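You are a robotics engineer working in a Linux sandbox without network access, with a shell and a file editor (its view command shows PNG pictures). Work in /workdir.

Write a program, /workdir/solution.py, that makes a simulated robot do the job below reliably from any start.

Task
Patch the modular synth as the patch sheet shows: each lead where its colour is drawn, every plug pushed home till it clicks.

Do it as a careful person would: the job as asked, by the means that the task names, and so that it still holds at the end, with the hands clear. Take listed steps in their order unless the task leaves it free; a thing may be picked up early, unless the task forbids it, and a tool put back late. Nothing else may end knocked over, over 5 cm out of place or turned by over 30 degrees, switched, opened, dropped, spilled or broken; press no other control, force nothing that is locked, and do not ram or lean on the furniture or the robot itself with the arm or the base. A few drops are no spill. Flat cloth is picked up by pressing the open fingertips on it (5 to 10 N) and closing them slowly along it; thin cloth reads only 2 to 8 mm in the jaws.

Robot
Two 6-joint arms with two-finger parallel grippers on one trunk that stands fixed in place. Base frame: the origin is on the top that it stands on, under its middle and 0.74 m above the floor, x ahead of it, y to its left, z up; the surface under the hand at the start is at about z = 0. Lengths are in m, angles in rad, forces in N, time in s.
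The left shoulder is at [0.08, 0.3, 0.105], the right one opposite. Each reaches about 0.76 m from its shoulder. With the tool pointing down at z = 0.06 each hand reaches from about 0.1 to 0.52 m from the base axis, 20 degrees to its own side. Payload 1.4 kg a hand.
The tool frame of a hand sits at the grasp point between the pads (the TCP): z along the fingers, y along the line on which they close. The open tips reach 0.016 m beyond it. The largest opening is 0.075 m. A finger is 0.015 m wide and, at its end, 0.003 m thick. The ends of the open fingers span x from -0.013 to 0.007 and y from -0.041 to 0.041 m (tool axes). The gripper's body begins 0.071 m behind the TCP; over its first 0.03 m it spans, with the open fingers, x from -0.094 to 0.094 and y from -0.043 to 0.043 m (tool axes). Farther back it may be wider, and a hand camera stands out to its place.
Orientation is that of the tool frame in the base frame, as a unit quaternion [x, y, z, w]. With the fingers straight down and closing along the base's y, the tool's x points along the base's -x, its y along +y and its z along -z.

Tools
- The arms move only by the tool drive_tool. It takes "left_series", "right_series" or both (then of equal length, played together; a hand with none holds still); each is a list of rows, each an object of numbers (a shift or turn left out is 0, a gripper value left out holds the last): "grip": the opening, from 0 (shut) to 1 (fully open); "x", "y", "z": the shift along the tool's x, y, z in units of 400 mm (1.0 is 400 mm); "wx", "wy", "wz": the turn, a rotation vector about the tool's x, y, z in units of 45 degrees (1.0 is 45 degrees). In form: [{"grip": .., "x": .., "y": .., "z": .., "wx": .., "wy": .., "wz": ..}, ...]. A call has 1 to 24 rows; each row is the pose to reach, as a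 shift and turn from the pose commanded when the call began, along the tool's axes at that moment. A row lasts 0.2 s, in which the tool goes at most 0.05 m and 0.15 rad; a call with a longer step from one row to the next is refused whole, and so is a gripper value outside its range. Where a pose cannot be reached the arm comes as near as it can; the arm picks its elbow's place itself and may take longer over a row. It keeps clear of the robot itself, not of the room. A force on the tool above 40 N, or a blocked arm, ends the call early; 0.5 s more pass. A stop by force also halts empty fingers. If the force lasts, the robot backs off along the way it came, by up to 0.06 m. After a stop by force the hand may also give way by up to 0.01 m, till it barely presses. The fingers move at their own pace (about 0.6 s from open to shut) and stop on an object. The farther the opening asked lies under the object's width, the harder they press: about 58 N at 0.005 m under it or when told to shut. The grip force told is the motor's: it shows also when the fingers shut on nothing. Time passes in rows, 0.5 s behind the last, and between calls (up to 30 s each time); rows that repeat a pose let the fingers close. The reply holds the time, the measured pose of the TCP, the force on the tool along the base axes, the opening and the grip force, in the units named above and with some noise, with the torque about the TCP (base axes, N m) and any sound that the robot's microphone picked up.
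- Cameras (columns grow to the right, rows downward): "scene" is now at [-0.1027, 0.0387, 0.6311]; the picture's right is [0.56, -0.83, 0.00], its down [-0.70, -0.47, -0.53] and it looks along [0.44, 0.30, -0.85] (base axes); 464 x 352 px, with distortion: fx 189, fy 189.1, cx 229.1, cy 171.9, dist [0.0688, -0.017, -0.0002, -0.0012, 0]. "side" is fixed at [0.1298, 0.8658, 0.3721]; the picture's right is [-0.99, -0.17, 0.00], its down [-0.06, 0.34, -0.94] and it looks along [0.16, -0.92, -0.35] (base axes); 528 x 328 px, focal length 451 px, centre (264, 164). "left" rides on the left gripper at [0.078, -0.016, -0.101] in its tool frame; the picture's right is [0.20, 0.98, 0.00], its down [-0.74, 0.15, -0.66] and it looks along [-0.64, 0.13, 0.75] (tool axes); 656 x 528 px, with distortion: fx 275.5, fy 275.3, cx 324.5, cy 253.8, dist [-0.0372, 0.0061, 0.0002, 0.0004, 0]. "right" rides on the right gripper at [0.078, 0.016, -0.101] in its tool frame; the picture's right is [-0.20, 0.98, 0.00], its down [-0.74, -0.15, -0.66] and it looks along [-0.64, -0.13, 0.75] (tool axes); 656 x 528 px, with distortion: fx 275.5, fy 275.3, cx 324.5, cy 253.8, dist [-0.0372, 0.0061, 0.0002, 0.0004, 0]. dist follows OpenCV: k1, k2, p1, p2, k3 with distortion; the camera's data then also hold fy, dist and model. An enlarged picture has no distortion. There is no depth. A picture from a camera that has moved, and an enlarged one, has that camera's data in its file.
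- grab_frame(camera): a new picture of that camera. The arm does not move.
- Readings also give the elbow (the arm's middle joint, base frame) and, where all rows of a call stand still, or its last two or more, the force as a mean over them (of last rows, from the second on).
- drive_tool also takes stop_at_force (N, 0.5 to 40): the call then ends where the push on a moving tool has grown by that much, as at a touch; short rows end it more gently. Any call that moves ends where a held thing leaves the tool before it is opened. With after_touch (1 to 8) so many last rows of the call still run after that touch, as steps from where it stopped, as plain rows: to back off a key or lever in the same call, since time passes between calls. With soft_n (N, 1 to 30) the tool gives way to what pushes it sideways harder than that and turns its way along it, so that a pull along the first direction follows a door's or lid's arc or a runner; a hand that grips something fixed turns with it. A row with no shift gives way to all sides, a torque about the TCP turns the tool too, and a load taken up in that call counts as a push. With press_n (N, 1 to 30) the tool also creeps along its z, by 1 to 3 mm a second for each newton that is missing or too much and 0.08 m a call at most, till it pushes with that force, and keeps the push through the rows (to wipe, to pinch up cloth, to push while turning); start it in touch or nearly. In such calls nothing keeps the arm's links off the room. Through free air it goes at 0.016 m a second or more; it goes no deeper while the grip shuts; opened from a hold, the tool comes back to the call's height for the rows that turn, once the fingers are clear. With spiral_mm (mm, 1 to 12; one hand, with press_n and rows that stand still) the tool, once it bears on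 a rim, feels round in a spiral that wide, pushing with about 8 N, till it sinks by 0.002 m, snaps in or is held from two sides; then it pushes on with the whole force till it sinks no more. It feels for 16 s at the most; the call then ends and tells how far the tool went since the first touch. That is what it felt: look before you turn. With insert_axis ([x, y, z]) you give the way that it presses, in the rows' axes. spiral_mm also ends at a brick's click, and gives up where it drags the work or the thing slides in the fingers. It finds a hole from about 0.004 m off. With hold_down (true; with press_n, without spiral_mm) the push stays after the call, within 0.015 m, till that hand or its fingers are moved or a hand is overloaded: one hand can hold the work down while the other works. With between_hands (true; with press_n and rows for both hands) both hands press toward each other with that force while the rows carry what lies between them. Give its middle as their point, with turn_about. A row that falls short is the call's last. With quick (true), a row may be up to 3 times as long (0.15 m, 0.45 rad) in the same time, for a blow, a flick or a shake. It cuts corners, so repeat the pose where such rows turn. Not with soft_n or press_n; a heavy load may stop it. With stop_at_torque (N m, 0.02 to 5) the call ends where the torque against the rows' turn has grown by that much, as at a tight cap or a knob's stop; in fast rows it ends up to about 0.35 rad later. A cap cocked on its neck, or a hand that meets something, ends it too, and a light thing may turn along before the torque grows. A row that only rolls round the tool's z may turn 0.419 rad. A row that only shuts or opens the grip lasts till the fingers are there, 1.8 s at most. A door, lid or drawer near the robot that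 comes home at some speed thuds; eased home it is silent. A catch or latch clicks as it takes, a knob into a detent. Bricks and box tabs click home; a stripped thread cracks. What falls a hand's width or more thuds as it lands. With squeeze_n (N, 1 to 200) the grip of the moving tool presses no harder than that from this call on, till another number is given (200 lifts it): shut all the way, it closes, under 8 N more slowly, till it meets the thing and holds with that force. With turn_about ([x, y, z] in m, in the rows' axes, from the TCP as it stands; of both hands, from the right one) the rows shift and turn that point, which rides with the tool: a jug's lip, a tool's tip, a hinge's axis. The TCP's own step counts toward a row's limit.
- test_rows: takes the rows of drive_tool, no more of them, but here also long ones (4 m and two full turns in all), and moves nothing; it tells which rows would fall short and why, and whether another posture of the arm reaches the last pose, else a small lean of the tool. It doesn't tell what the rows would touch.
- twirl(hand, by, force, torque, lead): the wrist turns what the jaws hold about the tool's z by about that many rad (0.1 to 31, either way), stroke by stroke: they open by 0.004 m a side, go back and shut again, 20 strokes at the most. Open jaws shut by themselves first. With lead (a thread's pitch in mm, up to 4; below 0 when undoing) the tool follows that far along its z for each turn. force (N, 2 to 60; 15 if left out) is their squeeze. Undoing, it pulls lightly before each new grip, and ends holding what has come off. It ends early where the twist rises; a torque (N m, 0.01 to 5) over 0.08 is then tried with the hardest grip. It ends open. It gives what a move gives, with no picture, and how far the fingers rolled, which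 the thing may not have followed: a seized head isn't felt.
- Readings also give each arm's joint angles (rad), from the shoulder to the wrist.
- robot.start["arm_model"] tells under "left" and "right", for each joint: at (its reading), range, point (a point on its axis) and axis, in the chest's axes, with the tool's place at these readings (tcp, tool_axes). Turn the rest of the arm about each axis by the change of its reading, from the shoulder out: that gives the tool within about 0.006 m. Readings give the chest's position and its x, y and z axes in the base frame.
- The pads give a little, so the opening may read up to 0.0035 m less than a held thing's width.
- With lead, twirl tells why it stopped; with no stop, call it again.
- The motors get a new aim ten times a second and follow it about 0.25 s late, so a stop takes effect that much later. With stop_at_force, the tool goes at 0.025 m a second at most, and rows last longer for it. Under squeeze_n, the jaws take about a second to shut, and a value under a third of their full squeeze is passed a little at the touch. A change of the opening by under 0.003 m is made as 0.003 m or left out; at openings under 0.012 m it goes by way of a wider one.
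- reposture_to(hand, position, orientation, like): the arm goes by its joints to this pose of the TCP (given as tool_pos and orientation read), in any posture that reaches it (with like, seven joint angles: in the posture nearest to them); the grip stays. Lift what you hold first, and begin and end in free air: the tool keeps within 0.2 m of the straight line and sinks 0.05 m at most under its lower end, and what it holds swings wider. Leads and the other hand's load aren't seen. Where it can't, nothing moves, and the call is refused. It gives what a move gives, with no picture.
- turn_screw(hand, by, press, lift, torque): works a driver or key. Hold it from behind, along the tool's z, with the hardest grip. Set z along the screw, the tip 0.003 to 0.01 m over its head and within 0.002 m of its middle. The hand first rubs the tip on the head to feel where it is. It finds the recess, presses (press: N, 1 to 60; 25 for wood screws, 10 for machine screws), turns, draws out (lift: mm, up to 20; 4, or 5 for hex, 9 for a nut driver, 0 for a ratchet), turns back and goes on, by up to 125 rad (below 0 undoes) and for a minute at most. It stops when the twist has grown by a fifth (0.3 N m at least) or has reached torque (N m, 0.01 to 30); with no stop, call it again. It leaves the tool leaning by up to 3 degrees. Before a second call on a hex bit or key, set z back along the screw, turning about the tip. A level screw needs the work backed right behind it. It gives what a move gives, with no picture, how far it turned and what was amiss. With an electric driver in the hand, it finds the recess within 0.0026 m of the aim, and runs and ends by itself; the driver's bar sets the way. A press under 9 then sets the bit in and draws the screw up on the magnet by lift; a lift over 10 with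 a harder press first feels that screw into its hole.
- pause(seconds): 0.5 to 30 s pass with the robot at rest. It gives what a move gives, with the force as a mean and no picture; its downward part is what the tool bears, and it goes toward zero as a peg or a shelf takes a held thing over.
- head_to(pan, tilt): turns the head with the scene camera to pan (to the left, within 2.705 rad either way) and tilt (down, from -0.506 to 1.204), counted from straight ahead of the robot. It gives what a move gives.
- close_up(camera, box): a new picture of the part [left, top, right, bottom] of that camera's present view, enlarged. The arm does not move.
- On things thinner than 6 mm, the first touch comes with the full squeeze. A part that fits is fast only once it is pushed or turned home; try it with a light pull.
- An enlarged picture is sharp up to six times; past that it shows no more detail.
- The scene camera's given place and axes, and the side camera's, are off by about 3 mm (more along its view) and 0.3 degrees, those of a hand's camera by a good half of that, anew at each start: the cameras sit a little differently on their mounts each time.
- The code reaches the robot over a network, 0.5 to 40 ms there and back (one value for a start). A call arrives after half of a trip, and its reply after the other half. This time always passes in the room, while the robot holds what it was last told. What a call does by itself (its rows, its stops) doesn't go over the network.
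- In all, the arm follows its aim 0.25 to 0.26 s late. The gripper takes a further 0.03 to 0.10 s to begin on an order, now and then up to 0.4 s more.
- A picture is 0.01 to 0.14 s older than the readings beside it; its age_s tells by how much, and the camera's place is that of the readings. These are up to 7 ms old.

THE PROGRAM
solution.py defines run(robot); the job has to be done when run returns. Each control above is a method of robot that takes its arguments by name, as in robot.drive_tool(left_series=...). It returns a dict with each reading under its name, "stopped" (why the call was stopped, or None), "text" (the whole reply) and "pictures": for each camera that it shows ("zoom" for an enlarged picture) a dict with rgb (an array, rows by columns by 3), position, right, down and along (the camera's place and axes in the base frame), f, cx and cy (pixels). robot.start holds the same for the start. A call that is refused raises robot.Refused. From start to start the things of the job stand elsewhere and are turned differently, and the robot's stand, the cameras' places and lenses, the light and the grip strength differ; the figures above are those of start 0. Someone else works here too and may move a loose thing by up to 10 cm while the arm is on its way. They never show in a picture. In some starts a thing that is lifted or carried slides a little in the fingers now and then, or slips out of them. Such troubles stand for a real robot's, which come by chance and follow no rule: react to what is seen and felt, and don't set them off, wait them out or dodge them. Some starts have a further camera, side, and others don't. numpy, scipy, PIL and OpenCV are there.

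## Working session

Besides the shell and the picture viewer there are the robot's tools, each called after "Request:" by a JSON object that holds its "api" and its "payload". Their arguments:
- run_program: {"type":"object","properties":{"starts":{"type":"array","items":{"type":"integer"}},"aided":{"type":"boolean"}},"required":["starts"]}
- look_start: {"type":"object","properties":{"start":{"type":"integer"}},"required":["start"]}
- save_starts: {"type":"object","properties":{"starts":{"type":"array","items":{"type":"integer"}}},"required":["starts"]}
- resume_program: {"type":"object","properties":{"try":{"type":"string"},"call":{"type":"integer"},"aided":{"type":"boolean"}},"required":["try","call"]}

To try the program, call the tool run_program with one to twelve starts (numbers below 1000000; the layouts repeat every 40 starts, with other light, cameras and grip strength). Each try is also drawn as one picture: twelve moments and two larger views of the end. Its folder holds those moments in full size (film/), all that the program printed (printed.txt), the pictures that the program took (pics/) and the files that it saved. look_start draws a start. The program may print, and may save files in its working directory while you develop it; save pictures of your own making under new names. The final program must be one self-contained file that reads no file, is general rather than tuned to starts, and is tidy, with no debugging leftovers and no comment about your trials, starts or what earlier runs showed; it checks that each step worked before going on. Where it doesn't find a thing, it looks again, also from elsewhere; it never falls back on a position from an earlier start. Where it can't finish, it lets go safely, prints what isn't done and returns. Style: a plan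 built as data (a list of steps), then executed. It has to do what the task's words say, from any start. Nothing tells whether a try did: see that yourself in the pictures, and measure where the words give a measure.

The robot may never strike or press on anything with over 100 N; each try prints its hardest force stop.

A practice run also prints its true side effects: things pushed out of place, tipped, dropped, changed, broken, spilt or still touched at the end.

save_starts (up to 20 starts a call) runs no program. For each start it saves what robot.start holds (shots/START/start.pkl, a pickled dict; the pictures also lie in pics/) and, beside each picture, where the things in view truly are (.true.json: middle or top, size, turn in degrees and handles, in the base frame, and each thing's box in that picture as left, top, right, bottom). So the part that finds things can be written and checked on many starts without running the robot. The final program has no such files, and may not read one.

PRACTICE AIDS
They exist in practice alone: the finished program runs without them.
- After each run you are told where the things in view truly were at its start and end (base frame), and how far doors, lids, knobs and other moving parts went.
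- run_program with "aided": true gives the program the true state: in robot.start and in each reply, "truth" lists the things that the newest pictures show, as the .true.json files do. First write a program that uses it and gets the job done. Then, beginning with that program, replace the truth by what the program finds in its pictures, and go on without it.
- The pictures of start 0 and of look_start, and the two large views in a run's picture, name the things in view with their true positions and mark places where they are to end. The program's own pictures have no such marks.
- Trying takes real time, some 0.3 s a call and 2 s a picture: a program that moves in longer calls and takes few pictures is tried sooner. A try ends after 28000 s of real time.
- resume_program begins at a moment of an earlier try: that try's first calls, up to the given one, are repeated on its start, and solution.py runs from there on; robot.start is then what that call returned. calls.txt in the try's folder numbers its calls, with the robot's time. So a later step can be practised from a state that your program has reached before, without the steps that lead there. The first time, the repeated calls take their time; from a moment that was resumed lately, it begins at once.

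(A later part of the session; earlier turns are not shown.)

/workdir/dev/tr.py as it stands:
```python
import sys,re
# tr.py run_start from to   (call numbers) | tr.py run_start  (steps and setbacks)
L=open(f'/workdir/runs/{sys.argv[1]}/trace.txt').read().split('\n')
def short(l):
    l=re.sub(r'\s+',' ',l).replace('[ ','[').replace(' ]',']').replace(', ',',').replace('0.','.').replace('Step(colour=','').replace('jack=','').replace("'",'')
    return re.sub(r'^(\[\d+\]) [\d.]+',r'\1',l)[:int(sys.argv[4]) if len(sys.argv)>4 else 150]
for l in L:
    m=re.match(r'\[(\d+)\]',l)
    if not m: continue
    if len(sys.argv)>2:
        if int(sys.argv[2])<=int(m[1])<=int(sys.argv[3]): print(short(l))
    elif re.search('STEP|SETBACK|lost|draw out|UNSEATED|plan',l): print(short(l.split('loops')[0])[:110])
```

Request:
{"api": "run_program", "payload": {"starts": [15,24,26,28,29,30,32,33,34,35,36,38]}}

```text
start 15: the program ran to its end; ended at 1947 s after 1834 calls; force stops 2, the hardest at 44 N; side effects: none; picture: runs/037_start15/film.png
truly, at the start (base frame, m): yellow synth lead middle [0.252, 0.346, 0.003]; yellow patch plug middle [0.201, 0.254, 0.006], turned 150.0 degrees; yellow patch plug middle [0.236, 0.241, 0.006], turned 175.0 degrees; red synth lead middle [0.232, 0.026, 0.004]; red patch plug middle [0.184, 0.12, 0.006], turned 21.0 degrees; red patch plug middle [0.21, 0.129, 0.006], turned 19.0 degrees; blue synth lead middle [0.288, 0.039, 0.003]; blue patch plug middle [0.285, 0.145, 0.006], turned 16.0 degrees; blue patch plug middle [0.321, 0.136, 0.006], turned 147.0 degrees; green synth lead middle [0.286, 0.323, 0.003]; green patch plug middle [0.287, 0.217, 0.006], turned -175.0 degrees; green patch plug middle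 [0.323, 0.225, 0.006], turned -169.0 degrees; sequencer knob middle [0.443, 0.27, 0.103], turned to 135.0 degrees (shut 0.0, open 270.0); oscillator knob middle [0.442, 0.215, 0.103], turned to 0.0 degrees (shut 0.0, open 270.0); black piano key middle [0.448, -0.27, 0.014], turned -89.0 degrees; black piano key middle [0.443, -0.229, 0.014], turned -90.0 degrees
truly, at the end (base frame, m): yellow synth lead middle [0.381, 0.261, 0.058]; yellow patch plug middle [0.413, 0.226, 0.079], turned 177.0 degrees; yellow patch plug middle [0.413, 0.282, 0.079], turned 156.0 degrees; red synth lead middle [0.355, 0.163, 0.059]; red patch plug middle [0.387, 0.202, 0.053], turned 152.0 degrees; red patch plug middle [0.386, 0.173, 0.053], turned 20.0 degrees; blue synth lead middle [0.361, 0.146, 0.092]; blue patch plug middle [0.41, 0.092, 0.079], turned -45.0 degrees; blue patch plug middle [0.411, 0.148, 0.079], turned -105.0 degrees; green synth lead middle [0.317, 0.088, 0.039]; green patch plug middle [0.384, 0.048, 0.053], turned -110.0 degrees; green patch plug middle [0.386, 0.146, 0.053], turned -53.0 degrees; white piano key middle [0.309, -0.264, 0.008], turned -91.0 degrees; white piano key middle [0.309, -0.213, 0.008], turned -90.0 degrees; white piano key middle [0.308, -0.162, 0.008], turned -90.0 degrees; black piano key middle [0.443, -0.229, 0.014], turned -90.0 degrees
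truly, parts that move: sequencer knob turns from 0 (shut) to 270 (open) degrees: 135 at the start, 135 to 135 on the way, 135 at the end; oscillator knob turns from 0 (shut) to 270 (open) degrees: 0 at the start, 0 to 0 on the way, 0 at the end; filter knob turns from 0 (shut) to 270 (open) degrees: 270 at the start, 270 to 270 on the way, 270 at the end; wobbler knob turns from 0 (shut) to 270 (open) degrees: 135 at the start, 135 to 135 on the way, 135 at the end; output knob turns from 0 (shut) to 270 (open) degrees: 0 at the start, 0 to 0 on the way, 0 at the end
blue into filter cutoff: the right arm was stopped: stopped in row 2 (right hand): the arm was blocked; the commanded pose is now the measured one
blue into filter cutoff: the plug didn't click
blue into filter cutoff: something holds the left hand back
blue into filter cutoff: the left hand's opening reads 11.8 mm: it has no proper hold
blue into wobbler sine: something holds the left hand back
red into oscillator pulse: the plug sticks in the jack without having clicked
red into oscillator pulse: something holds the left hand back
red into oscillator pulse: the left arm was stopped: stopped in row 13 (right hand): the held thing left the tool; the commanded pose is now the measured one
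red into oscillator pulse: something holds the left hand back
blue into filter cutoff: the plug lay where it can't be gripped and has been raked out first
blue into filter cutoff: something holds the right hand back
blue into filter cutoff: something holds the left hand back
All leads are patched.

start 24: the program ran to its end; ended at 839 s after 814 calls; force stops 0; side effects: none; picture: runs/037_start24/film.png
truly, at the start (base frame, m): yellow synth lead middle [0.266, 0.423, 0.003]; yellow patch plug middle [0.24, 0.321, 0.006], turned 156.0 degrees; yellow patch plug middle [0.277, 0.319, 0.006], turned 37.0 degrees; red synth lead middle [0.246, -0.049, 0.002]; red patch plug middle [0.225, 0.038, 0.006], turned 178.0 degrees; red patch plug middle [0.262, 0.043, 0.006], turned 17.0 degrees; blue synth lead middle [0.294, 0.046, 0.002]; blue patch plug middle [0.3, 0.152, 0.006], turned -23.0 degrees; blue patch plug middle [0.33, 0.129, 0.006], turned -22.0 degrees; green synth lead middle [0.346, 0.334, 0.003]; green patch plug middle [0.319, 0.232, 0.006], turned 79.0 degrees; green patch plug middle [0.356, 0.229, 0.006], turned 162.0 degrees; sequencer knob middle [0.458, 0.278, 0.103], turned to 135.0 degrees (shut 0.0, open 270.0); oscillator knob middle [0.46, 0.222, 0.103], turned to 0.0 degrees (shut 0.0, open 270.0); black piano key middle [0.448, -0.27, 0.014], turned -89.0 degrees; black piano key middle [0.443, -0.229, 0.014], turned -90.0 degrees
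truly, at the end (base frame, m): yellow synth lead middle [0.34, 0.27, 0.112]; yellow patch plug middle [0.43, 0.232, 0.079], turned -94.0 degrees; yellow patch plug middle [0.428, 0.288, 0.079], turned -55.0 degrees; red synth lead middle [0.333, 0.21, 0.077]; red patch plug middle [0.406, 0.178, 0.053], turned -119.0 degrees; red patch plug middle [0.405, 0.207, 0.053], turned 126.0 degrees; blue synth lead middle [0.374, 0.16, 0.07]; blue patch plug middle [0.435, 0.098, 0.079], turned -175.0 degrees; blue patch plug middle [0.433, 0.154, 0.079], turned 128.0 degrees; green synth lead middle [0.351, 0.092, 0.04]; green patch plug middle [0.407, 0.151, 0.053], turned -54.0 degrees; green patch plug middle [0.411, 0.053, 0.053], turned -30.0 degrees; white piano key middle [0.309, -0.213, 0.008], turned -90.0 degrees; white piano key middle [0.309, -0.264, 0.008], turned -91.0 degrees; white piano key middle [0.308, -0.162, 0.008], turned -90.0 degrees; white piano key middle [0.306, -0.111, 0.008], turned -90.0 degrees
truly, parts that move: sequencer knob turns from 0 (shut) to 270 (open) degrees: 135 at the start, 135 to 135 on the way, 135 at the end; oscillator knob turns from 0 (shut) to 270 (open) degrees: 0 at the start, 0 to 0 on the way, 0 at the end; filter knob turns from 0 (shut) to 270 (open) degrees: 270 at the start, 270 to 270 on the way, 270 at the end; wobbler knob turns from 0 (shut) to 270 (open) degrees: 135 at the start, 135 to 135 on the way, 135 at the end; output knob turns from 0 (shut) to 270 (open) degrees: 0 at the start, 0 to 0 on the way, 0 at the end
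red into filter in: the left hand's camera doesn't show the red plug where it should be
All leads are patched.

start 26: the program ran to its end; ended at 933 s after 906 calls; force stops 1, the hardest at 44 N; side effects: none; picture: runs/037_start26/film.png
truly, at the start (base frame, m): yellow synth lead middle [0.251, 0.306, 0.003]; yellow patch plug middle [0.209, 0.209, 0.006], turned 148.0 degrees; yellow patch plug middle [0.246, 0.2, 0.006], turned 27.0 degrees; red synth lead middle [0.187, -0.039, 0.003]; red patch plug middle [0.221, 0.06, 0.006], turned 139.0 degrees; red patch plug middle [0.254, 0.042, 0.006], turned -7.0 degrees; blue synth lead middle [0.294, 0.055, 0.003]; blue patch plug middle [0.295, 0.16, 0.006], turned 3.0 degrees; blue patch plug middle [0.333, 0.153, 0.006], turned 53.0 degrees; green synth lead middle [0.292, 0.397, 0.003]; green patch plug middle [0.317, 0.294, 0.006], turned 104.0 degrees; green patch plug middle [0.351, 0.309, 0.006], turned -170.0 degrees; oscillator knob middle [0.466, 0.286, 0.103], turned to 0.0 degrees (shut 0.0, open 270.0); sequencer knob middle [0.466, 0.342, 0.103], turned to 135.0 degrees (shut 0.0, open 270.0); filter knob middle [0.466, 0.23, 0.103], turned to 270.0 degrees (shut 0.0, open 270.0); modular synth middle [0.462, 0.23, 0.063], turned -90.0 degrees
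truly, at the end (base frame, m): yellow synth lead middle [0.377, 0.32, 0.057]; yellow patch plug middle [0.437, 0.297, 0.079], turned -92.0 degrees; yellow patch plug middle [0.437, 0.353, 0.079], turned -59.0 degrees; red synth lead middle [0.323, 0.269, 0.068]; red patch plug middle [0.411, 0.244, 0.054], turned 84.0 degrees; red patch plug middle [0.411, 0.273, 0.053], turned 109.0 degrees; blue synth lead middle [0.383, 0.187, 0.058]; blue patch plug middle [0.436, 0.163, 0.079], turned -177.0 degrees; blue patch plug middle [0.436, 0.219, 0.079], turned 121.0 degrees; green synth lead middle [0.323, 0.164, 0.074]; green patch plug middle [0.41, 0.118, 0.053], turned -108.0 degrees; green patch plug middle [0.411, 0.217, 0.053], turned -62.0 degrees; white piano key middle [0.309, -0.264, 0.008], turned -91.0 degrees; white piano key middle [0.309, -0.213, 0.008], turned -90.0 degrees; white piano key middle [0.308, -0.162, 0.008], turned -90.0 degrees; sequencer knob middle [0.467, 0.342, 0.103], turned to 135.0 degrees (shut 0.0, open 270.0)
truly, parts that move: oscillator knob turns from 0 (shut) to 270 (open) degrees: 0 at the start, 0 to 0 on the way, 0 at the end; sequencer knob turns from 0 (shut) to 270 (open) degrees: 135 at the start, 135 to 135 on the way, 135 at the end; filter knob turns from 0 (shut) to 270 (open) degrees: 270 at the start, 270 to 270 on the way, 270 at the end; wobbler knob turns from 0 (shut) to 270 (open) degrees: 135 at the start, 135 to 135 on the way, 135 at the end; output knob turns from 0 (shut) to 270 (open) degrees: 0 at the start, 0 to 0 on the way, 0 at the end
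blue into wobbler sine: the left hand's camera doesn't show the blue plug where it should be
blue into wobbler sine: the plug lay where it can't be gripped and has been raked out first
red into filter in: something holds the left hand back
All leads are patched.

start 28: the program ran to its end; ended at 1343 s after 1385 calls; force stops 1, the hardest at 40 N; side effects: none; picture: runs/037_start28/film.png
truly, at the start (base frame, m): yellow synth lead middle [0.273, 0.423, 0.003]; yellow patch plug middle [0.238, 0.324, 0.006], turned 152.0 degrees; yellow patch plug middle [0.276, 0.318, 0.006], turned 32.0 degrees; red synth lead middle [0.19, -0.037, 0.003]; red patch plug middle [0.2, 0.068, 0.006], turned 153.0 degrees; red patch plug middle [0.237, 0.058, 0.006], turned 7.0 degrees; blue synth lead middle [0.266, -0.034, 0.003]; blue patch plug middle [0.301, 0.065, 0.006], turned -15.0 degrees; blue patch plug middle [0.334, 0.047, 0.006], turned 35.0 degrees; green synth lead middle [0.365, 0.288, 0.002]; green patch plug middle [0.295, 0.209, 0.006], turned -23.0 degrees; green patch plug middle [0.327, 0.189, 0.006], turned 105.0 degrees; sequencer knob middle [0.454, 0.316, 0.103], turned to 135.0 degrees (shut 0.0, open 270.0); oscillator knob middle [0.453, 0.26, 0.103], turned to 0.0 degrees (shut 0.0, open 270.0); filter knob middle [0.452, 0.204, 0.103], turned to 270.0 degrees (shut 0.0, open 270.0); modular synth middle [0.449, 0.204, 0.063], turned -91.0 degrees
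truly, at the end (base frame, m): yellow synth lead middle [0.272, 0.236, 0.058]; yellow patch plug middle [0.347, 0.221, 0.079], turned -80.0 degrees; yellow patch plug middle [0.325, 0.272, 0.079], turned -38.0 degrees; red synth lead middle [0.263, 0.162, 0.052]; red patch plug middle [0.345, 0.162, 0.053], turned 133.0 degrees; red patch plug middle [0.333, 0.188, 0.053], turned 128.0 degrees; blue synth lead middle [0.345, 0.119, 0.059]; blue patch plug middle [0.401, 0.098, 0.079], turned 146.0 degrees; blue patch plug middle [0.378, 0.149, 0.079], turned 147.0 degrees; green synth lead middle [0.293, 0.227, 0.005]; green patch plug middle [0.216, 0.119, 0.008], turned -99.0 degrees; green patch plug middle [0.322, 0.162, 0.006], turned -141.0 degrees; white piano key middle [0.309, -0.264, 0.008], turned -91.0 degrees; white piano key middle [0.309, -0.213, 0.008], turned -90.0 degrees; white piano key middle [0.308, -0.162, 0.008], turned -90.0 degrees; white piano key middle [0.306, -0.111, 0.008], turned -90.0 degrees
truly, parts that move: sequencer knob turns from 0 (shut) to 270 (open) degrees: 135 at the start, 135 to 135 on the way, 135 at the end; oscillator knob turns from 0 (shut) to 270 (open) degrees: 0 at the start, 0 to 0 on the way, 0 at the end; filter knob turns from 0 (shut) to 270 (open) degrees: 270 at the start, 270 to 270 on the way, 270 at the end; wobbler knob turns from 0 (shut) to 270 (open) degrees: 135 at the start, 135 to 135 on the way, 135 at the end; output knob turns from 0 (shut) to 270 (open) degrees: 0 at the start, 0 to 0 on the way, 0 at the end
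green into filter out: something holds the left hand back
green into filter out: the left hand's opening reads 20.8 mm: it has no proper hold
green into filter out: something holds the left hand back
green into filter out: something holds the left hand back
green into output in: something holds the left hand back
green into output in: something holds the left hand back
green into output in: something holds the left hand back
green into output in: something holds the left hand back
green into filter out: something holds the left hand back
green into filter out: the right hand's camera doesn't show the green plug where it should be
green into filter out: something holds the left hand back
green into output in: something holds the left hand back
green into output in: something holds the left hand back
green into output in: something holds the left hand back
green into filter out: something holds the left hand back
green into filter out: something holds the left hand back
green into output in: something holds the left hand back
green into output in: something holds the left hand back
Not done: green into filter out, green into output in

start 29: the program ran to its end; ended at 733 s after 740 calls; force stops 1, the hardest at 40 N; side effects: none; picture: runs/037_start29/film.png
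truly, at the start (base frame, m): yellow synth lead middle [0.233, 0.428, 0.003]; yellow patch plug middle [0.232, 0.323, 0.006], turned 170.0 degrees; yellow patch plug middle [0.269, 0.329, 0.006], turned 50.0 degrees; red synth lead middle [0.265, 0.092, 0.003]; red patch plug middle [0.194, 0.17, 0.006], turned -167.0 degrees; red patch plug middle [0.227, 0.19, 0.006], turned 63.0 degrees; blue synth lead middle [0.248, 0.009, 0.004]; blue patch plug middle [0.29, 0.108, 0.009], turned -129.0 degrees; blue patch plug middle [0.334, 0.073, 0.006], turned 179.0 degrees; green synth lead middle [0.306, 0.323, 0.003]; green patch plug middle [0.286, 0.22, 0.006], turned 80.0 degrees; green patch plug middle [0.324, 0.219, 0.006], turned 166.0 degrees; sequencer knob middle [0.448, 0.277, 0.103], turned to 135.0 degrees (shut 0.0, open 270.0); oscillator knob middle [0.448, 0.221, 0.103], turned to 0.0 degrees (shut 0.0, open 270.0); black piano key middle [0.448, -0.27, 0.014], turned -89.0 degrees; black piano key middle [0.443, -0.229, 0.014], turned -90.0 degrees
truly, at the end (base frame, m): yellow synth lead middle [0.331, 0.271, 0.112]; yellow patch plug middle [0.419, 0.232, 0.079], turned -102.0 degrees; yellow patch plug middle [0.418, 0.288, 0.079], turned -57.0 degrees; red synth lead middle [0.305, 0.208, 0.074]; red patch plug middle [0.394, 0.178, 0.053], turned 102.0 degrees; red patch plug middle [0.393, 0.207, 0.053], turned 122.0 degrees; blue synth lead middle [0.357, 0.158, 0.078]; blue patch plug middle [0.42, 0.098, 0.079], turned 155.0 degrees; blue patch plug middle [0.419, 0.154, 0.079], turned 119.0 degrees; green synth lead middle [0.307, 0.101, 0.031]; green patch plug middle [0.383, -0.005, 0.006], turned -137.0 degrees; green patch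 plug middle [0.394, 0.151, 0.053], turned -58.0 degrees; white piano key middle [0.309, -0.264, 0.008], turned -91.0 degrees; white piano key middle [0.309, -0.213, 0.008], turned -90.0 degrees; white piano key middle [0.308, -0.162, 0.008], turned -90.0 degrees; white piano key middle [0.306, -0.111, 0.008], turned -90.0 degrees
truly, parts that move: sequencer knob turns from 0 (shut) to 270 (open) degrees: 135 at the start, 135 to 135 on the way, 135 at the end; oscillator knob turns from 0 (shut) to 270 (open) degrees: 0 at the start, 0 to 0 on the way, 0 at the end; filter knob turns from 0 (shut) to 270 (open) degrees: 270 at the start, 270 to 270 on the way, 270 at the end; wobbler knob turns from 0 (shut) to 270 (open) degrees: 135 at the start, 135 to 135 on the way, 135 at the end; output knob turns from 0 (shut) to 270 (open) degrees: 0 at the start, 0 to 0 on the way, 0 at the end
green into output in: the left hand's camera doesn't show the green plug where it should be
green into output in: a pose is out of the left arm's reach
green into output in: a pose is out of the left arm's reach
green into output in: a pose is out of the left arm's reach
green into output in: a pose is out of the left arm's reach
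green into output in: a pose is out of the left arm's reach
green into output in: a pose is out of the left arm's reach
green into output in: a pose is out of the left arm's reach
green into output in: a pose is out of the left arm's reach
Not done: green into output in

start 30: the program ran to its end; ended at 823 s after 812 calls; force stops 0; side effects: none; picture: runs/037_start30/film.png
truly, at the start (base frame, m): yellow synth lead middle [0.281, 0.307, 0.003]; yellow patch plug middle [0.226, 0.217, 0.006], turned 140.0 degrees; yellow patch plug middle [0.262, 0.204, 0.006], turned 20.0 degrees; red synth lead middle [0.262, -0.04, 0.003]; red patch plug middle [0.278, 0.052, 0.006], turned 175.0 degrees; red patch plug middle [0.316, 0.053, 0.006], turned 12.0 degrees; blue synth lead middle [0.322, 0.041, 0.003]; blue patch plug middle [0.328, 0.146, 0.006], turned 1.0 degrees; blue patch plug middle [0.365, 0.137, 0.006], turned 57.0 degrees; green synth lead middle [0.383, 0.397, 0.003]; green patch plug middle [0.319, 0.313, 0.006], turned 53.0 degrees; green patch plug middle [0.353, 0.296, 0.006], turned 139.0 degrees; sequencer knob middle [0.466, 0.261, 0.103], turned to 135.0 degrees (shut 0.0, open 270.0); oscillator knob middle [0.466, 0.206, 0.103], turned to 0.0 degrees (shut 0.0, open 270.0); black piano key middle [0.448, -0.27, 0.014], turned -89.0 degrees; black piano key middle [0.443, -0.229, 0.014], turned -90.0 degrees
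truly, at the end (base frame, m): yellow synth lead middle [0.348, 0.256, 0.114]; yellow patch plug middle [0.437, 0.217, 0.079], turned -90.0 degrees; yellow patch plug middle [0.437, 0.273, 0.079], turned -59.0 degrees; red synth lead middle [0.34, 0.177, 0.046]; red patch plug middle [0.411, 0.192, 0.053], turned 116.0 degrees; red patch plug middle [0.411, 0.164, 0.053], turned -45.0 degrees; blue synth lead middle [0.383, 0.109, 0.056]; blue patch plug middle [0.436, 0.139, 0.079], turned 115.0 degrees; blue patch plug middle [0.436, 0.083, 0.079], turned 7.0 degrees; green synth lead middle [0.326, 0.107, 0.071]; green patch plug middle [0.41, 0.038, 0.053], turned -96.0 degrees; green patch plug middle [0.41, 0.137, 0.053], turned -85.0 degrees; white piano key middle [0.309, -0.213, 0.008], turned -90.0 degrees; white piano key middle [0.309, -0.264, 0.008], turned -91.0 degrees; white piano key middle [0.308, -0.162, 0.008], turned -90.0 degrees; white piano key middle [0.306, -0.111, 0.008], turned -90.0 degrees
truly, parts that move: sequencer knob turns from 0 (shut) to 270 (open) degrees: 135 at the start, 135 to 135 on the way, 135 at the end; oscillator knob turns from 0 (shut) to 270 (open) degrees: 0 at the start, 0 to 0 on the way, 0 at the end; filter knob turns from 0 (shut) to 270 (open) degrees: 270 at the start, 270 to 270 on the way, 270 at the end; output knob turns from 0 (shut) to 270 (open) degrees: 0 at the start, 0 to 0 on the way, 0 at the end; wobbler knob turns from 0 (shut) to 270 (open) degrees: 135 at the start, 135 to 135 on the way, 135 at the end
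All leads are patched.

start 32: the program ran to its end; ended at 822 s after 813 calls; force stops 0; side effects: none; picture: runs/037_start32/film.png
truly, at the start (base frame, m): yellow synth lead middle [0.207, 0.367, 0.003]; yellow patch plug middle [0.225, 0.263, 0.006], turned -179.0 degrees; yellow patch plug middle [0.26, 0.276, 0.006], turned 61.0 degrees; red synth lead middle [0.238, -0.008, 0.003]; red patch plug middle [0.204, 0.092, 0.006], turned 177.0 degrees; red patch plug middle [0.242, 0.097, 0.006], turned 31.0 degrees; blue synth lead middle [0.328, -0.041, 0.002]; blue patch plug middle [0.296, 0.053, 0.006], turned 66.0 degrees; blue patch plug middle [0.332, 0.062, 0.006], turned 42.0 degrees; green synth lead middle [0.293, 0.293, 0.003]; green patch plug middle [0.267, 0.191, 0.006], turned 76.0 degrees; green patch plug middle [0.305, 0.188, 0.006], turned 163.0 degrees; oscillator knob middle [0.442, 0.261, 0.103], turned to 0.0 degrees (shut 0.0, open 270.0); sequencer knob middle [0.446, 0.317, 0.103], turned to 135.0 degrees (shut 0.0, open 270.0); filter knob middle [0.439, 0.205, 0.103], turned to 270.0 degrees (shut 0.0, open 270.0); modular synth middle [0.436, 0.205, 0.063], turned -93.0 degrees
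truly, at the end (base frame, m): yellow synth lead middle [0.34, 0.306, 0.061]; yellow patch plug middle [0.399, 0.331, 0.079], turned -51.0 degrees; yellow patch plug middle [0.399, 0.275, 0.079], turned -65.0 degrees; red synth lead middle [0.287, 0.252, 0.076]; red patch plug middle [0.375, 0.221, 0.053], turned 91.0 degrees; red patch plug middle [0.374, 0.25, 0.053], turned 107.0 degrees; blue synth lead middle [0.365, 0.161, 0.058]; blue patch plug middle [0.4, 0.197, 0.079], turned 108.0 degrees; blue patch plug middle [0.401, 0.141, 0.079], turned -29.0 degrees; green synth lead middle [0.291, 0.15, 0.075]; green patch plug middle [0.375, 0.194, 0.053], turned -85.0 degrees; green patch plug middle [0.376, 0.096, 0.053], turned -9.0 degrees; white piano key middle [0.309, -0.264, 0.008], turned -91.0 degrees; white piano key middle [0.309, -0.213, 0.008], turned -90.0 degrees; white piano key middle [0.308, -0.162, 0.008], turned -90.0 degrees; sequencer knob middle [0.429, 0.32, 0.103], turned to 135.0 degrees (shut 0.0, open 270.0)
truly, parts that move: oscillator knob turns from 0 (shut) to 270 (open) degrees: 0 at the start, 0 to 0 on the way, 0 at the end; sequencer knob turns from 0 (shut) to 270 (open) degrees: 135 at the start, 135 to 135 on the way, 135 at the end; filter knob turns from 0 (shut) to 270 (open) degrees: 270 at the start, 270 to 270 on the way, 270 at the end; wobbler knob turns from 0 (shut) to 270 (open) degrees: 135 at the start, 135 to 135 on the way, 135 at the end; output knob turns from 0 (shut) to 270 (open) degrees: 0 at the start, 0 to 0 on the way, 0 at the end
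All leads are patched.

start 33: the program ran to its end; ended at 836 s after 817 calls; force stops 0; side effects: none; picture: runs/037_start33/film.png
truly, at the start (base frame, m): yellow synth lead middle [0.235, 0.341, 0.003]; yellow patch plug middle [0.181, 0.25, 0.006], turned 140.0 degrees; yellow patch plug middle [0.216, 0.237, 0.006], turned 20.0 degrees; red synth lead middle [0.269, 0.047, 0.007]; red patch plug middle [0.23, 0.143, 0.006], turned -168.0 degrees; red patch plug middle [0.266, 0.151, 0.006], turned -169.0 degrees; blue synth lead middle [0.283, -0.021, 0.003]; blue patch plug middle [0.288, 0.084, 0.006], turned 141.0 degrees; blue patch plug middle [0.325, 0.075, 0.006], turned 52.0 degrees; green synth lead middle [0.355, 0.335, 0.003]; green patch plug middle [0.289, 0.253, 0.006], turned 55.0 degrees; green patch plug middle [0.322, 0.234, 0.006], turned 138.0 degrees; sequencer knob middle [0.46, 0.246, 0.103], turned to 135.0 degrees (shut 0.0, open 270.0); oscillator knob middle [0.456, 0.19, 0.103], turned to 0.0 degrees (shut 0.0, open 270.0); black piano key middle [0.448, -0.27, 0.014], turned -89.0 degrees; black piano key middle [0.443, -0.229, 0.014], turned -90.0 degrees
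truly, at the end (base frame, m): yellow synth lead middle [0.342, 0.246, 0.119]; yellow patch plug middle [0.428, 0.203, 0.079], turned -101.0 degrees; yellow patch plug middle [0.431, 0.258, 0.079], turned -65.0 degrees; red synth lead middle [0.317, 0.175, 0.071]; red patch plug middle [0.399, 0.151, 0.053], turned 146.0 degrees; red patch plug middle [0.401, 0.18, 0.053], turned 111.0 degrees; blue synth lead middle [0.368, 0.105, 0.057]; blue patch plug middle [0.419, 0.069, 0.079], turned -131.0 degrees; blue patch plug middle [0.423, 0.125, 0.079], turned 126.0 degrees; green synth lead middle [0.31, 0.094, 0.075]; green patch plug middle [0.391, 0.026, 0.053], turned -113.0 degrees; green patch plug middle [0.397, 0.124, 0.053], turned -82.0 degrees; white piano key middle [0.309, -0.264, 0.008], turned -91.0 degrees; white piano key middle [0.309, -0.213, 0.008], turned -90.0 degrees; white piano key middle [0.308, -0.162, 0.008], turned -90.0 degrees; black piano key middle [0.443, -0.229, 0.014], turned -90.0 degrees
truly, parts that move: sequencer knob turns from 0 (shut) to 270 (open) degrees: 135 at the start, 135 to 135 on the way, 135 at the end; oscillator knob turns from 0 (shut) to 270 (open) degrees: 0 at the start, 0 to 0 on the way, 0 at the end; filter knob turns from 0 (shut) to 270 (open) degrees: 270 at the start, 270 to 270 on the way, 270 at the end; wobbler knob turns from 0 (shut) to 270 (open) degrees: 135 at the start, 135 to 135 on the way, 135 at the end; output knob turns from 0 (shut) to 270 (open) degrees: 0 at the start, 0 to 0 on the way, 0 at the end
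blue into wobbler sine: something holds the left hand back
All leads are patched.

start 34: the program ran to its end; ended at 913 s after 905 calls; force stops 0; side effects: none; picture: runs/037_start34/film.png
truly, at the start (base frame, m): yellow synth lead middle [0.198, 0.402, 0.003]; yellow patch plug middle [0.211, 0.297, 0.006], turned 178.0 degrees; yellow patch plug middle [0.247, 0.309, 0.006], turned 58.0 degrees; red synth lead middle [0.244, 0.068, 0.003]; red patch plug middle [0.193, 0.159, 0.006], turned -179.0 degrees; red patch plug middle [0.23, 0.173, 0.006], turned 30.0 degrees; blue synth lead middle [0.262, 0.0, 0.004]; blue patch plug middle [0.291, 0.102, 0.006], turned 164.0 degrees; blue patch plug middle [0.324, 0.085, 0.006], turned 153.0 degrees; green synth lead middle [0.348, 0.287, 0.003]; green patch plug middle [0.297, 0.199, 0.006], turned 21.0 degrees; green patch plug middle [0.33, 0.181, 0.006], turned 144.0 degrees; sequencer knob middle [0.446, 0.288, 0.103], turned to 135.0 degrees (shut 0.0, open 270.0); oscillator knob middle [0.447, 0.232, 0.103], turned to 0.0 degrees (shut 0.0, open 270.0); black piano key middle [0.448, -0.27, 0.014], turned -89.0 degrees; filter knob middle [0.447, 0.176, 0.103], turned to 270.0 degrees (shut 0.0, open 270.0)
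truly, at the end (base frame, m): yellow synth lead middle [0.352, 0.28, 0.057]; yellow patch plug middle [0.417, 0.243, 0.079], turned -100.0 degrees; yellow patch plug middle [0.417, 0.299, 0.079], turned -54.0 degrees; red synth lead middle [0.305, 0.221, 0.076]; red patch plug middle [0.392, 0.189, 0.053], turned 114.0 degrees; red patch plug middle [0.392, 0.218, 0.053], turned 108.0 degrees; blue synth lead middle [0.359, 0.158, 0.066]; blue patch plug middle [0.419, 0.109, 0.079], turned -165.0 degrees; blue patch plug middle [0.418, 0.165, 0.079], turned 123.0 degrees; green synth lead middle [0.33, 0.093, 0.041]; green patch plug middle [0.393, 0.162, 0.053], turned -61.0 degrees; green patch plug middle [0.394, 0.064, 0.053], turned -47.0 degrees; white piano key middle [0.309, -0.264, 0.008], turned -91.0 degrees; white piano key middle [0.309, -0.213, 0.008], turned -90.0 degrees; white piano key middle [0.308, -0.162, 0.008], turned -90.0 degrees; sequencer knob middle [0.446, 0.288, 0.103], turned to 135.0 degrees (shut 0.0, open 270.0)
truly, parts that move: sequencer knob turns from 0 (shut) to 270 (open) degrees: 135 at the start, 135 to 135 on the way, 135 at the end; oscillator knob turns from 0 (shut) to 270 (open) degrees: 0 at the start, 0 to 0 on the way, 0 at the end; filter knob turns from 0 (shut) to 270 (open) degrees: 270 at the start, 270 to 270 on the way, 270 at the end; wobbler knob turns from 0 (shut) to 270 (open) degrees: 135 at the start, 135 to 135 on the way, 135 at the end; output knob turns from 0 (shut) to 270 (open) degrees: 0 at the start, 0 to 0 on the way, 0 at the end
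blue into wobbler sine: the left hand's camera doesn't show the blue plug where it should be
blue into wobbler sine: the plug lay where it can't be gripped and has been raked out first
All leads are patched.

start 35: the program ran to its end; ended at 1057 s after 1034 calls; force stops 0; side effects: none; picture: runs/037_start35/film.png
truly, at the start (base frame, m): yellow synth lead middle [0.277, 0.357, 0.003]; yellow patch plug middle [0.218, 0.27, 0.006], turned 153.0 degrees; yellow patch plug middle [0.252, 0.255, 0.006], turned 159.0 degrees; red synth lead middle [0.191, 0.044, 0.003]; red patch plug middle [0.212, 0.147, 0.006], turned 147.0 degrees; red patch plug middle [0.247, 0.133, 0.006], turned 1.0 degrees; blue synth lead middle [0.305, 0.05, 0.003]; blue patch plug middle [0.297, 0.154, 0.006], turned 8.0 degrees; blue patch plug middle [0.334, 0.151, 0.006], turned 54.0 degrees; green synth lead middle [0.322, 0.331, 0.004]; green patch plug middle [0.304, 0.227, 0.006], turned 1.0 degrees; green patch plug middle [0.341, 0.227, 0.006], turned 2.0 degrees; sequencer knob middle [0.454, 0.307, 0.103], turned to 135.0 degrees (shut 0.0, open 270.0); oscillator knob middle [0.449, 0.251, 0.103], turned to 0.0 degrees (shut 0.0, open 270.0); filter knob middle [0.445, 0.195, 0.103], turned to 270.0 degrees (shut 0.0, open 270.0); black piano key middle [0.448, -0.27, 0.014], turned -89.0 degrees
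truly, at the end (base frame, m): yellow synth lead middle [0.349, 0.256, 0.094]; yellow patch plug middle [0.425, 0.32, 0.079], turned -70.0 degrees; yellow patch plug middle [0.421, 0.264, 0.079], turned 47.0 degrees; red synth lead middle [0.382, 0.244, 0.082]; red patch plug middle [0.391, 0.213, 0.053], turned -35.0 degrees; red patch plug middle [0.393, 0.242, 0.053], turned 103.0 degrees; blue synth lead middle [0.363, 0.144, 0.048]; blue patch plug middle [0.41, 0.131, 0.079], turned 114.0 degrees; blue patch plug middle [0.414, 0.186, 0.079], turned 101.0 degrees; green synth lead middle [0.317, 0.172, 0.08]; green patch plug middle [0.389, 0.186, 0.053], turned -60.0 degrees; green patch plug middle [0.381, 0.088, 0.053], turned -106.0 degrees; white piano key middle [0.309, -0.213, 0.008], turned -90.0 degrees; white piano key middle [0.309, -0.264, 0.008], turned -91.0 degrees; white piano key middle [0.308, -0.162, 0.008], turned -90.0 degrees; white piano key middle [0.306, -0.111, 0.008], turned -90.0 degrees
truly, parts that move: sequencer knob turns from 0 (shut) to 270 (open) degrees: 135 at the start, 135 to 135 on the way, 135 at the end; oscillator knob turns from 0 (shut) to 270 (open) degrees: 0 at the start, 0 to 0 on the way, 0 at the end; filter knob turns from 0 (shut) to 270 (open) degrees: 270 at the start, 270 to 270 on the way, 270 at the end; wobbler knob turns from 0 (shut) to 270 (open) degrees: 135 at the start, 135 to 135 on the way, 135 at the end; output knob turns from 0 (shut) to 270 (open) degrees: 0 at the start, 0 to 0 on the way, 0 at the end
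blue into wobbler sine: something holds the left hand back
blue into wobbler sine: something holds the left hand back
blue into wobbler sine: the plug lay awkwardly and goes to a freer place first
green into output in: the plug lay where it can't be gripped and has been raked out first
green into output in: the plug lay where it can't be gripped and has been raked out first
green into output in: the plug lay where it can't be gripped and has been raked out first
green into output in: the plug lay where it can't be gripped and has been raked out first
All leads are patched.

start 36: the program ran to its end; ended at 799 s after 789 calls; force stops 0; side effects: none; picture: runs/037_start36/film.png
truly, at the start (base frame, m): yellow synth lead middle [0.281, 0.409, 0.003]; yellow patch plug middle [0.243, 0.311, 0.006], turned 150.0 degrees; yellow patch plug middle [0.28, 0.304, 0.006], turned 30.0 degrees; red synth lead middle [0.127, 0.126, 0.003]; red patch plug middle [0.178, 0.218, 0.006], turned 129.0 degrees; red patch plug middle [0.207, 0.194, 0.006], turned -17.0 degrees; blue synth lead middle [0.314, 0.016, 0.003]; blue patch plug middle [0.288, 0.118, 0.006], turned 18.0 degrees; blue patch plug middle [0.326, 0.12, 0.006], turned 64.0 degrees; green synth lead middle [0.342, 0.325, 0.003]; green patch plug middle [0.303, 0.228, 0.006], turned 72.0 degrees; green patch plug middle [0.34, 0.22, 0.006], turned 155.0 degrees; sequencer knob middle [0.452, 0.243, 0.103], turned to 135.0 degrees (shut 0.0, open 270.0); oscillator knob middle [0.449, 0.187, 0.103], turned to 0.0 degrees (shut 0.0, open 270.0); black piano key middle [0.448, -0.27, 0.014], turned -89.0 degrees; black piano key middle [0.443, -0.229, 0.014], turned -90.0 degrees
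truly, at the end (base frame, m): yellow synth lead middle [0.362, 0.254, 0.058]; yellow patch plug middle [0.42, 0.2, 0.079], turned -118.0 degrees; yellow patch plug middle [0.423, 0.256, 0.079], turned -57.0 degrees; red synth lead middle [0.312, 0.193, 0.066]; red patch plug middle [0.391, 0.149, 0.053], turned 120.0 degrees; red patch plug middle [0.393, 0.177, 0.053], turned 107.0 degrees; blue synth lead middle [0.365, 0.109, 0.061]; blue patch plug middle [0.415, 0.122, 0.079], turned 126.0 degrees; blue patch plug middle [0.412, 0.067, 0.079], turned -141.0 degrees; green synth lead middle [0.303, 0.089, 0.066]; green patch plug middle [0.383, 0.024, 0.053], turned -97.0 degrees; green patch plug middle [0.389, 0.122, 0.053], turned -49.0 degrees; white piano key middle [0.309, -0.264, 0.008], turned -91.0 degrees; white piano key middle [0.309, -0.213, 0.008], turned -90.0 degrees; white piano key middle [0.308, -0.162, 0.008], turned -90.0 degrees; white piano key middle [0.306, -0.111, 0.008], turned -90.0 degrees
truly, parts that move: sequencer knob turns from 0 (shut) to 270 (open) degrees: 135 at the start, 135 to 135 on the way, 135 at the end; oscillator knob turns from 0 (shut) to 270 (open) degrees: 0 at the start, 0 to 0 on the way, 0 at the end; filter knob turns from 0 (shut) to 270 (open) degrees: 270 at the start, 270 to 270 on the way, 270 at the end; wobbler knob turns from 0 (shut) to 270 (open) degrees: 135 at the start, 135 to 135 on the way, 135 at the end; output knob turns from 0 (shut) to 270 (open) degrees: 0 at the start, 0 to 0 on the way, 0 at the end
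All leads are patched.

start 38: the program ran to its end; ended at 923 s after 902 calls; force stops 0; side effects: none; picture: runs/037_start38/film.png
truly, at the start (base frame, m): yellow synth lead middle [0.197, 0.331, 0.003]; yellow patch plug middle [0.176, 0.227, 0.006], turned 160.0 degrees; yellow patch plug middle [0.214, 0.227, 0.006], turned 40.0 degrees; red synth lead middle [0.257, -0.054, 0.006]; red patch plug middle [0.245, 0.035, 0.006], turned 170.0 degrees; red patch plug middle [0.282, 0.032, 0.006], turned 3.0 degrees; blue synth lead middle [0.28, 0.016, 0.003]; blue patch plug middle [0.299, 0.12, 0.006], turned -5.0 degrees; blue patch plug middle [0.334, 0.106, 0.006], turned 48.0 degrees; green synth lead middle [0.328, 0.354, 0.003]; green patch plug middle [0.293, 0.254, 0.006], turned 74.0 degrees; green patch plug middle [0.331, 0.248, 0.006], turned 158.0 degrees; sequencer knob middle [0.466, 0.253, 0.103], turned to 135.0 degrees (shut 0.0, open 270.0); oscillator knob middle [0.461, 0.197, 0.103], turned to 0.0 degrees (shut 0.0, open 270.0); black piano key middle [0.448, -0.27, 0.014], turned -89.0 degrees; black piano key middle [0.443, -0.229, 0.014], turned -90.0 degrees
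truly, at the end (base frame, m): yellow synth lead middle [0.348, 0.253, 0.111]; yellow patch plug middle [0.434, 0.211, 0.079], turned -93.0 degrees; yellow patch plug middle [0.44, 0.266, 0.079], turned -65.0 degrees; red synth lead middle [0.318, 0.172, 0.071]; red patch plug middle [0.404, 0.16, 0.053], turned -179.0 degrees; red patch plug middle [0.406, 0.188, 0.053], turned 117.0 degrees; blue synth lead middle [0.351, 0.113, 0.064]; blue patch plug middle [0.421, 0.077, 0.079], turned 162.0 degrees; blue patch plug middle [0.427, 0.133, 0.079], turned 112.0 degrees; green synth lead middle [0.313, 0.091, 0.028]; green patch plug middle [0.401, 0.133, 0.053], turned -76.0 degrees; green patch plug middle [0.206, 0.14, 0.009], turned 96.0 degrees; white piano key middle [0.309, -0.264, 0.008], turned -91.0 degrees; white piano key middle [0.309, -0.213, 0.008], turned -90.0 degrees; white piano key middle [0.308, -0.162, 0.008], turned -90.0 degrees; white piano key middle [0.306, -0.111, 0.008], turned -90.0 degrees
truly, parts that move: sequencer knob turns from 0 (shut) to 270 (open) degrees: 135 at the start, 135 to 135 on the way, 135 at the end; oscillator knob turns from 0 (shut) to 270 (open) degrees: 0 at the start, 0 to 0 on the way, 0 at the end; filter knob turns from 0 (shut) to 270 (open) degrees: 270 at the start, 270 to 270 on the way, 270 at the end; output knob turns from 0 (shut) to 270 (open) degrees: 0 at the start, 0 to 0 on the way, 0 at the end; wobbler knob turns from 0 (shut) to 270 (open) degrees: 135 at the start, 135 to 135 on the way, 135 at the end
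blue into wobbler sine: the left hand's opening reads 6.0 mm: it has no proper hold
blue into wobbler sine: the plug lay awkwardly and goes to a freer place first
green into output in: the plug lay where it can't be gripped and has been raked out first
green into output in: something holds the left hand back
green into output in: the plug lay awkwardly and goes to a freer place first
green into output in: something holds the left hand back
green into output in: something holds the left hand back
green into output in: something holds the left hand back
green into output in: something holds the left hand back
green into output in: something holds the left hand back
green into output in: something holds the left hand back
Not done: green into output in
```

```bash
cd /workdir/dev; cp -r ../src src_037; cp ../solution.py sol_037.py; cat mix.py; python3 tr.py 037_start29; python3 tr.py 037_start38 | tail -28; python3 tr.py 037_start28 | head -30
```

```text
import sys,glob
from mont import *
# mix.py run:start:id,... cols w h
items=[a.split(':') for a in sys.argv[1].split(',')]
fs=[f'/workdir/runs/{r}_start{s}/dbg/{int(i):03d}.jpg' for r,s,i in items]
cols,w,h=map(int,sys.argv[2:5])
save('/workdir/dev/v/a.png',mont([cv2.imread(f)[:,:,::-1] for f in fs],cols,(w,h),[f'{s}:{i}' for r,s,i in items]))
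[11] plan [filter out,filter cutoff,wobbler sine,output in,oscillator pulse,filter in,sequencer pitch,oscillat
[11] STEP green,filter out,
[88] STEP blue,filter cutoff,
[189] STEP blue,wobbler sine,
[273] STEP green,output in,
[297] SETBACK green output in the left hands camera doesnt show the green plug where it should be
[312] STEP green,output in,
[317] SETBACK green output in a pose is out of the left arms reach
[318] STEP green,output in,
[323] SETBACK green output in a pose is out of the left arms reach
[324] STEP green,output in,
[329] SETBACK green output in a pose is out of the left arms reach
[330] STEP red,oscillator pulse,
[411] STEP red,filter in,
[509] STEP yellow,sequencer pitch,
[602] STEP yellow,oscillator pitch,
[702] STEP green,output in,
[707] SETBACK green output in a pose is out of the left arms reach
[708] STEP green,output in,
[713] SETBACK green output in a pose is out of the left arms reach
[714] STEP green,output in,
[719] SETBACK green output in a pose is out of the left arms reach
[724] STEP green,output in,
[729] SETBACK green output in a pose is out of the left arms reach
[730] STEP green,output in,
[735] SETBACK green output in a pose is out of the left arms reach
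[88] STEP red,filter in,
[177] STEP green,filter out,
[270] STEP blue,filter cutoff,
[363] STEP blue,wobbler sine,
[390] SETBACK blue wobbler sine the left hands opening reads 6.0 mm: it has no proper hold
[407] STEP blue,wobbler sine,
[424] SETBACK blue wobbler sine the plug lay awkwardly and goes to a freer place first
[443] STEP blue,wobbler sine,
[516] STEP green,output in,
[547] SETBACK green output in the plug lay where it cant be gripped and has been raked out first
[558] STEP green,output in,
[586] SETBACK green output in something holds the left hand back
[605] STEP green,output in,
[622] SETBACK green output in the plug lay awkwardly and goes to a freer place first
[645] STEP green,output in,
[656] SETBACK green output in something holds the left hand back
[657] STEP yellow,sequencer pitch,
[737] STEP yellow,oscillator pitch,
[834] STEP green,output in,
[845] SETBACK green output in something holds the left hand back
[846] STEP green,output in,
[857] SETBACK green output in something holds the left hand back
[858] STEP green,output in,
[869] SETBACK green output in something holds the left hand back
[874] STEP green,output in,
[885] SETBACK green output in something holds the left hand back
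[886] STEP green,output in,
[897] SETBACK green output in something holds the left hand back
[11] plan [filter out,output in,filter cutoff,wobbler sine,sequencer pitch,oscillator pitch,oscillator pulse,f
[11] STEP green,filter out,
[33] SETBACK green filter out something holds the left hand back
[51] STEP green,filter out,
[69] SETBACK green filter out the left hands opening reads 2.8 mm: it has no proper hold
[83] STEP green,filter out,
[104] SETBACK green filter out something holds the left hand back
[120] STEP green,filter out,
[149] SETBACK green filter out something holds the left hand back
[165] STEP green,output in,
[186] SETBACK green output in something holds the left hand back
[205] STEP green,output in,
[227] SETBACK green output in something holds the left hand back
[242] STEP green,output in,
[265] SETBACK green output in something holds the left hand back
[280] STEP green,output in,
[302] SETBACK green output in something holds the left hand back
[318] STEP blue,filter cutoff,
[339] draw out [.21 .19 .006]
[420] STEP blue,wobbler sine,
[507] STEP yellow,sequencer pitch,
[610] STEP yellow,oscillator pitch,
[727] STEP red,oscillator pulse,
[830] STEP red,filter in,
[959] STEP green,filter out,
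[979] draw out [.21 .165 .006]
[982] SETBACK green filter out something holds the left hand back
[1000] STEP green,filter out,
[1030] SETBACK green filter out the right hands camera doesnt show the green plug where it should be
[1061] STEP green,filter out,
```

```bash
cd /workdir/dev; python3 tr.py 037_start29 273 318 200; python3 tr.py 037_start38 516 660 170 | grep -v "route\|synth\|panel at\|grip"
```

```text
[273] left [.374 .098 .183] err [1.6,-.9,2.9] F [1.1,-.1,-1.2] w .0171 stops so far: 1,the hardest at 40 N
[273] STEP green,output in,loops=(blue,)) 0
[273] route left 1 .029
[286] left [.298 .45 .202] err [-1.5,.1,1.5] F [1.2,-.4,-.3] w .0171 stops so far: 1,the hardest at 40 N
[287] synth .61 [.443 .169 .074]
[287] <058> panel at [.444 .169 .075] .7
[293] <059> plugs green [.87,.53] [(([.308,.097]),(-84.0),([[.112,-55. ,. ,.003]]))]
[294] grip left .022 .0223
[294] route left 1 .009
[295] left [.29 .12 .076] err [1.2,-.7,-.4] F [.2,.1,1.5] w .0223 stops so far: 1,the hardest at 40 N
[296] <060> watch left .12 .25 [-1.3 -.2 16.5] [34. 4. -7.] in tool [12.2 5.4 57.7]
[297] <061> watch left .14 .37 [4.1 -12.6 32.4] [26. 3. -2.] in tool [-8.2 18.6 52.7]
[297] SETBACK green output in the left hands camera doesnt show the green plug where it should be
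[298] <062> snap
[299] grip left .026 .0261
[301] left [.286 .145 .131] err [-.6,.2,-.7] F [.1,-1.4,-1.4] w .0261 stops so far: 1,the hardest at 40 N
[301] route left 1 .041
[312] left [.299 .45 .199] err [-1.2,-.3,-.6] F [.7,-1.2,-1.2] w .0261 stops so far: 1,the hardest at 40 N
[312] STEP green,output in,loops=(blue,)) 1
[313] synth .61 [.443 .169 .074]
[313] <063> panel at [.444 .169 .075] .7
[316] <064> plugs green [.88] [(([.405,-.012]),(-48.0),([],dtype=float64))]
[316] rake [-.215 -.977 .] .019378219236568878 [.062 .281 -.958] [.954 .265 .139] -1.4480851829360435
[317] grip left 0 .0
[317] SETBACK green output in a pose is out of the left arms reach
[318] <065> snap
[318] STEP green,output in,loops=(blue,)) 2
[516] left [.372 .076 .172] err [-.9,-1.4,-1.9] F [.3,.6,-1.2] w .0171
[516] STEP green,output in,loops=(red,blue)) 0
[530] left [.294 .447 .208] err [-6.2,-2.7,8.0] F [.3,-.5,-.7] w .0171
[534] <105> plugs green [.55] [(([.393,.216]),(42.0),([],dtype=float64))]
[534] rake [-.995 .096 .] .019370475690844866 [.622 -.06 -.781] [-.096 -.995 -.] .834572404966547
[538] left [.347 .207 .069] err [-.9,-3.4,-4.7] F [1.0,.2,.9] w .0
[539] <106> watch left .64 .83 [-3.3 2.9 -.4] [-9. 1. -4.] in tool [-16.2 7. 75.3]
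[540] left [.378 .212 .041] err [-1.0,.9,-.9] F [-1.5,-1.2,-.4] w .0
[541] <107> watch left .59 .53 [3.1 7. -4.1] [9. -11. 1.] in tool [-14.9 14. 38.9]
[542] left [.387 .215 .018] err [.6,-2.4,1.2] F [-1.9,2.7,13.4] w .0
[543] <108> snap
[545] left [.338 .226 .023] err [2.8,1.9,16.0] F [3.3,1.2,2.2] w .0
[546] <109> snap
[547] left [.326 .226 .073] err [-12.0,-.1,-1.5] F [.9,.5,-2.6] w .0
[548] <110> snap
[551] left [.281 .226 .117] err [-15.6,-.9,-9.8] F [.6,.7,-1.5] w .0261
[558] left [.294 .451 .199] err [-6.1,.8,-1.3] F [-.3,-1.0,-1.8] w .0261
[558] STEP green,output in,loops=(red,blue)) 1
[565] <112> plugs green [.78] [(([.36 ,.218]),(54.0),([[.699,-65. ,-24. ,-.003]]))]
[568] left [.312 .208 .073] err [3.1,-2.2,-4.1] F [.0,-.1,1.6] w .0219
[569] <113> watch left .8 .96 [3.1 5.5 5.7] [4. -3. -3.] in tool [43.2 4.4 68.4]
[571] left [.35 .209 .037] err [-1.2,-1.6,-2.2] F [-.8,-.4,1.0] w .0219
[572] <114> watch left .74 .73 [-.5 2.6 -1.2] [. -. .] in tool [18.7 -11.5 25.5]
[573] left [.349 .212 .023] err [-1.3,-1.6,5.3] F [-6.9,.6,14.5] w .0222
[576] left [.316 .216 .082] err [2.5,.0,.5] F [.8,.9,-1.6] w .0102
[584] left [.286 .131 .147] err [1.9,12.2,-4.7] F [6.1,1.7,-4.2] w .0102
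[585] <115> snap
[586] SETBACK green output in something holds the left hand back
[587] <116> snap
[588] left [.28 .157 .156] err [2.8,3.0,2.8] F [9.4,.9,-7.4] w .0102
[589] <117> snap
[593] left [.25 .153 .185] err [-.9,-2.0,1.1] F [.7,1.2,-2.4] w .0261
[605] left [.293 .45 .201] err [-7.2,-.2,.6] F [-.5,-.5,-2.1] w .0261
[605] STEP green,output in,loops=(red,blue)) 2
[612] <119> plugs green [.71] [(([.319,.224]),(138.0),([[1.972,108. ,-24. ,-.003]]))]
[614] left [.296 .224 .075] err [1.0,-.3,-2.0] F [.8,1.1,1.3] w .0222
[615] <120> watch left .8 .93 [-.1 7.1 -.2] [1. 1. -2.] in tool [32.1 21.8 62.]
[617] left [.328 .226 .032] err [.2,-.8,-2.1] F [-.6,-1.0,-.8] w .0222
[618] <121> watch left .84 .91 [-1. 1.7 -.] [. -. .] in tool [24.6 -2.2 14.6]
[619] left [.324 .228 .017] err [-2.3,-.8,3.1] F [-4.6,2.0,1.7] w .0219
[622] left [.298 .231 .083] err [2.5,-1.1,5.9] F [.8,.6,-2.3] w .0102
[622] SETBACK green output in the plug lay awkwardly and goes to a freer place first
[623] <122> snap
[624] left [.283 .242 .106] err [-1.9,-.8,-1.1] F [.0,-1.3,-2.1] w .0102
[624] lay down [.21 .13 .006] [.287 -.497 -.819] [-.498 .866 .049]
[628] left [.208 .132 .084] err [-.4,-1.7,-1.6] F [1.6,-.3,.7] w .0102
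[629] left [.207 .134 .022] err [-.9,1.1,-3.5] F [-.9,-.4,.6] w .0102
[632] left [.204 .141 .049] err [8.3,-15.2,-3.1] F [.1,-.1,-2.4] w .0261 left hand out of reach,approached as far as the arm can: row 1 (row 1: the arm would meet the rob
[645] left [.293 .451 .201] err [-7.3,1.3,1.3] F [-1.7,-.4,-2.1] w .0261
[645] STEP green,output in,loops=(red,blue)) 3
[652] <124> plugs green [.79] [(([.2 ,.135]),(18.0),([[.05,8. ,. ,.]]))]
[654] left [.253 .139 .07] err [35.2,4.1,-7.6] F [4.8,5.6,-.1] w .0219
[655] <125> snap
[656] SETBACK green output in something holds the left hand back
[657] <126> snap
[657] STEP yellow,sequencer pitch,loops=(red,blue,green)) 0
```

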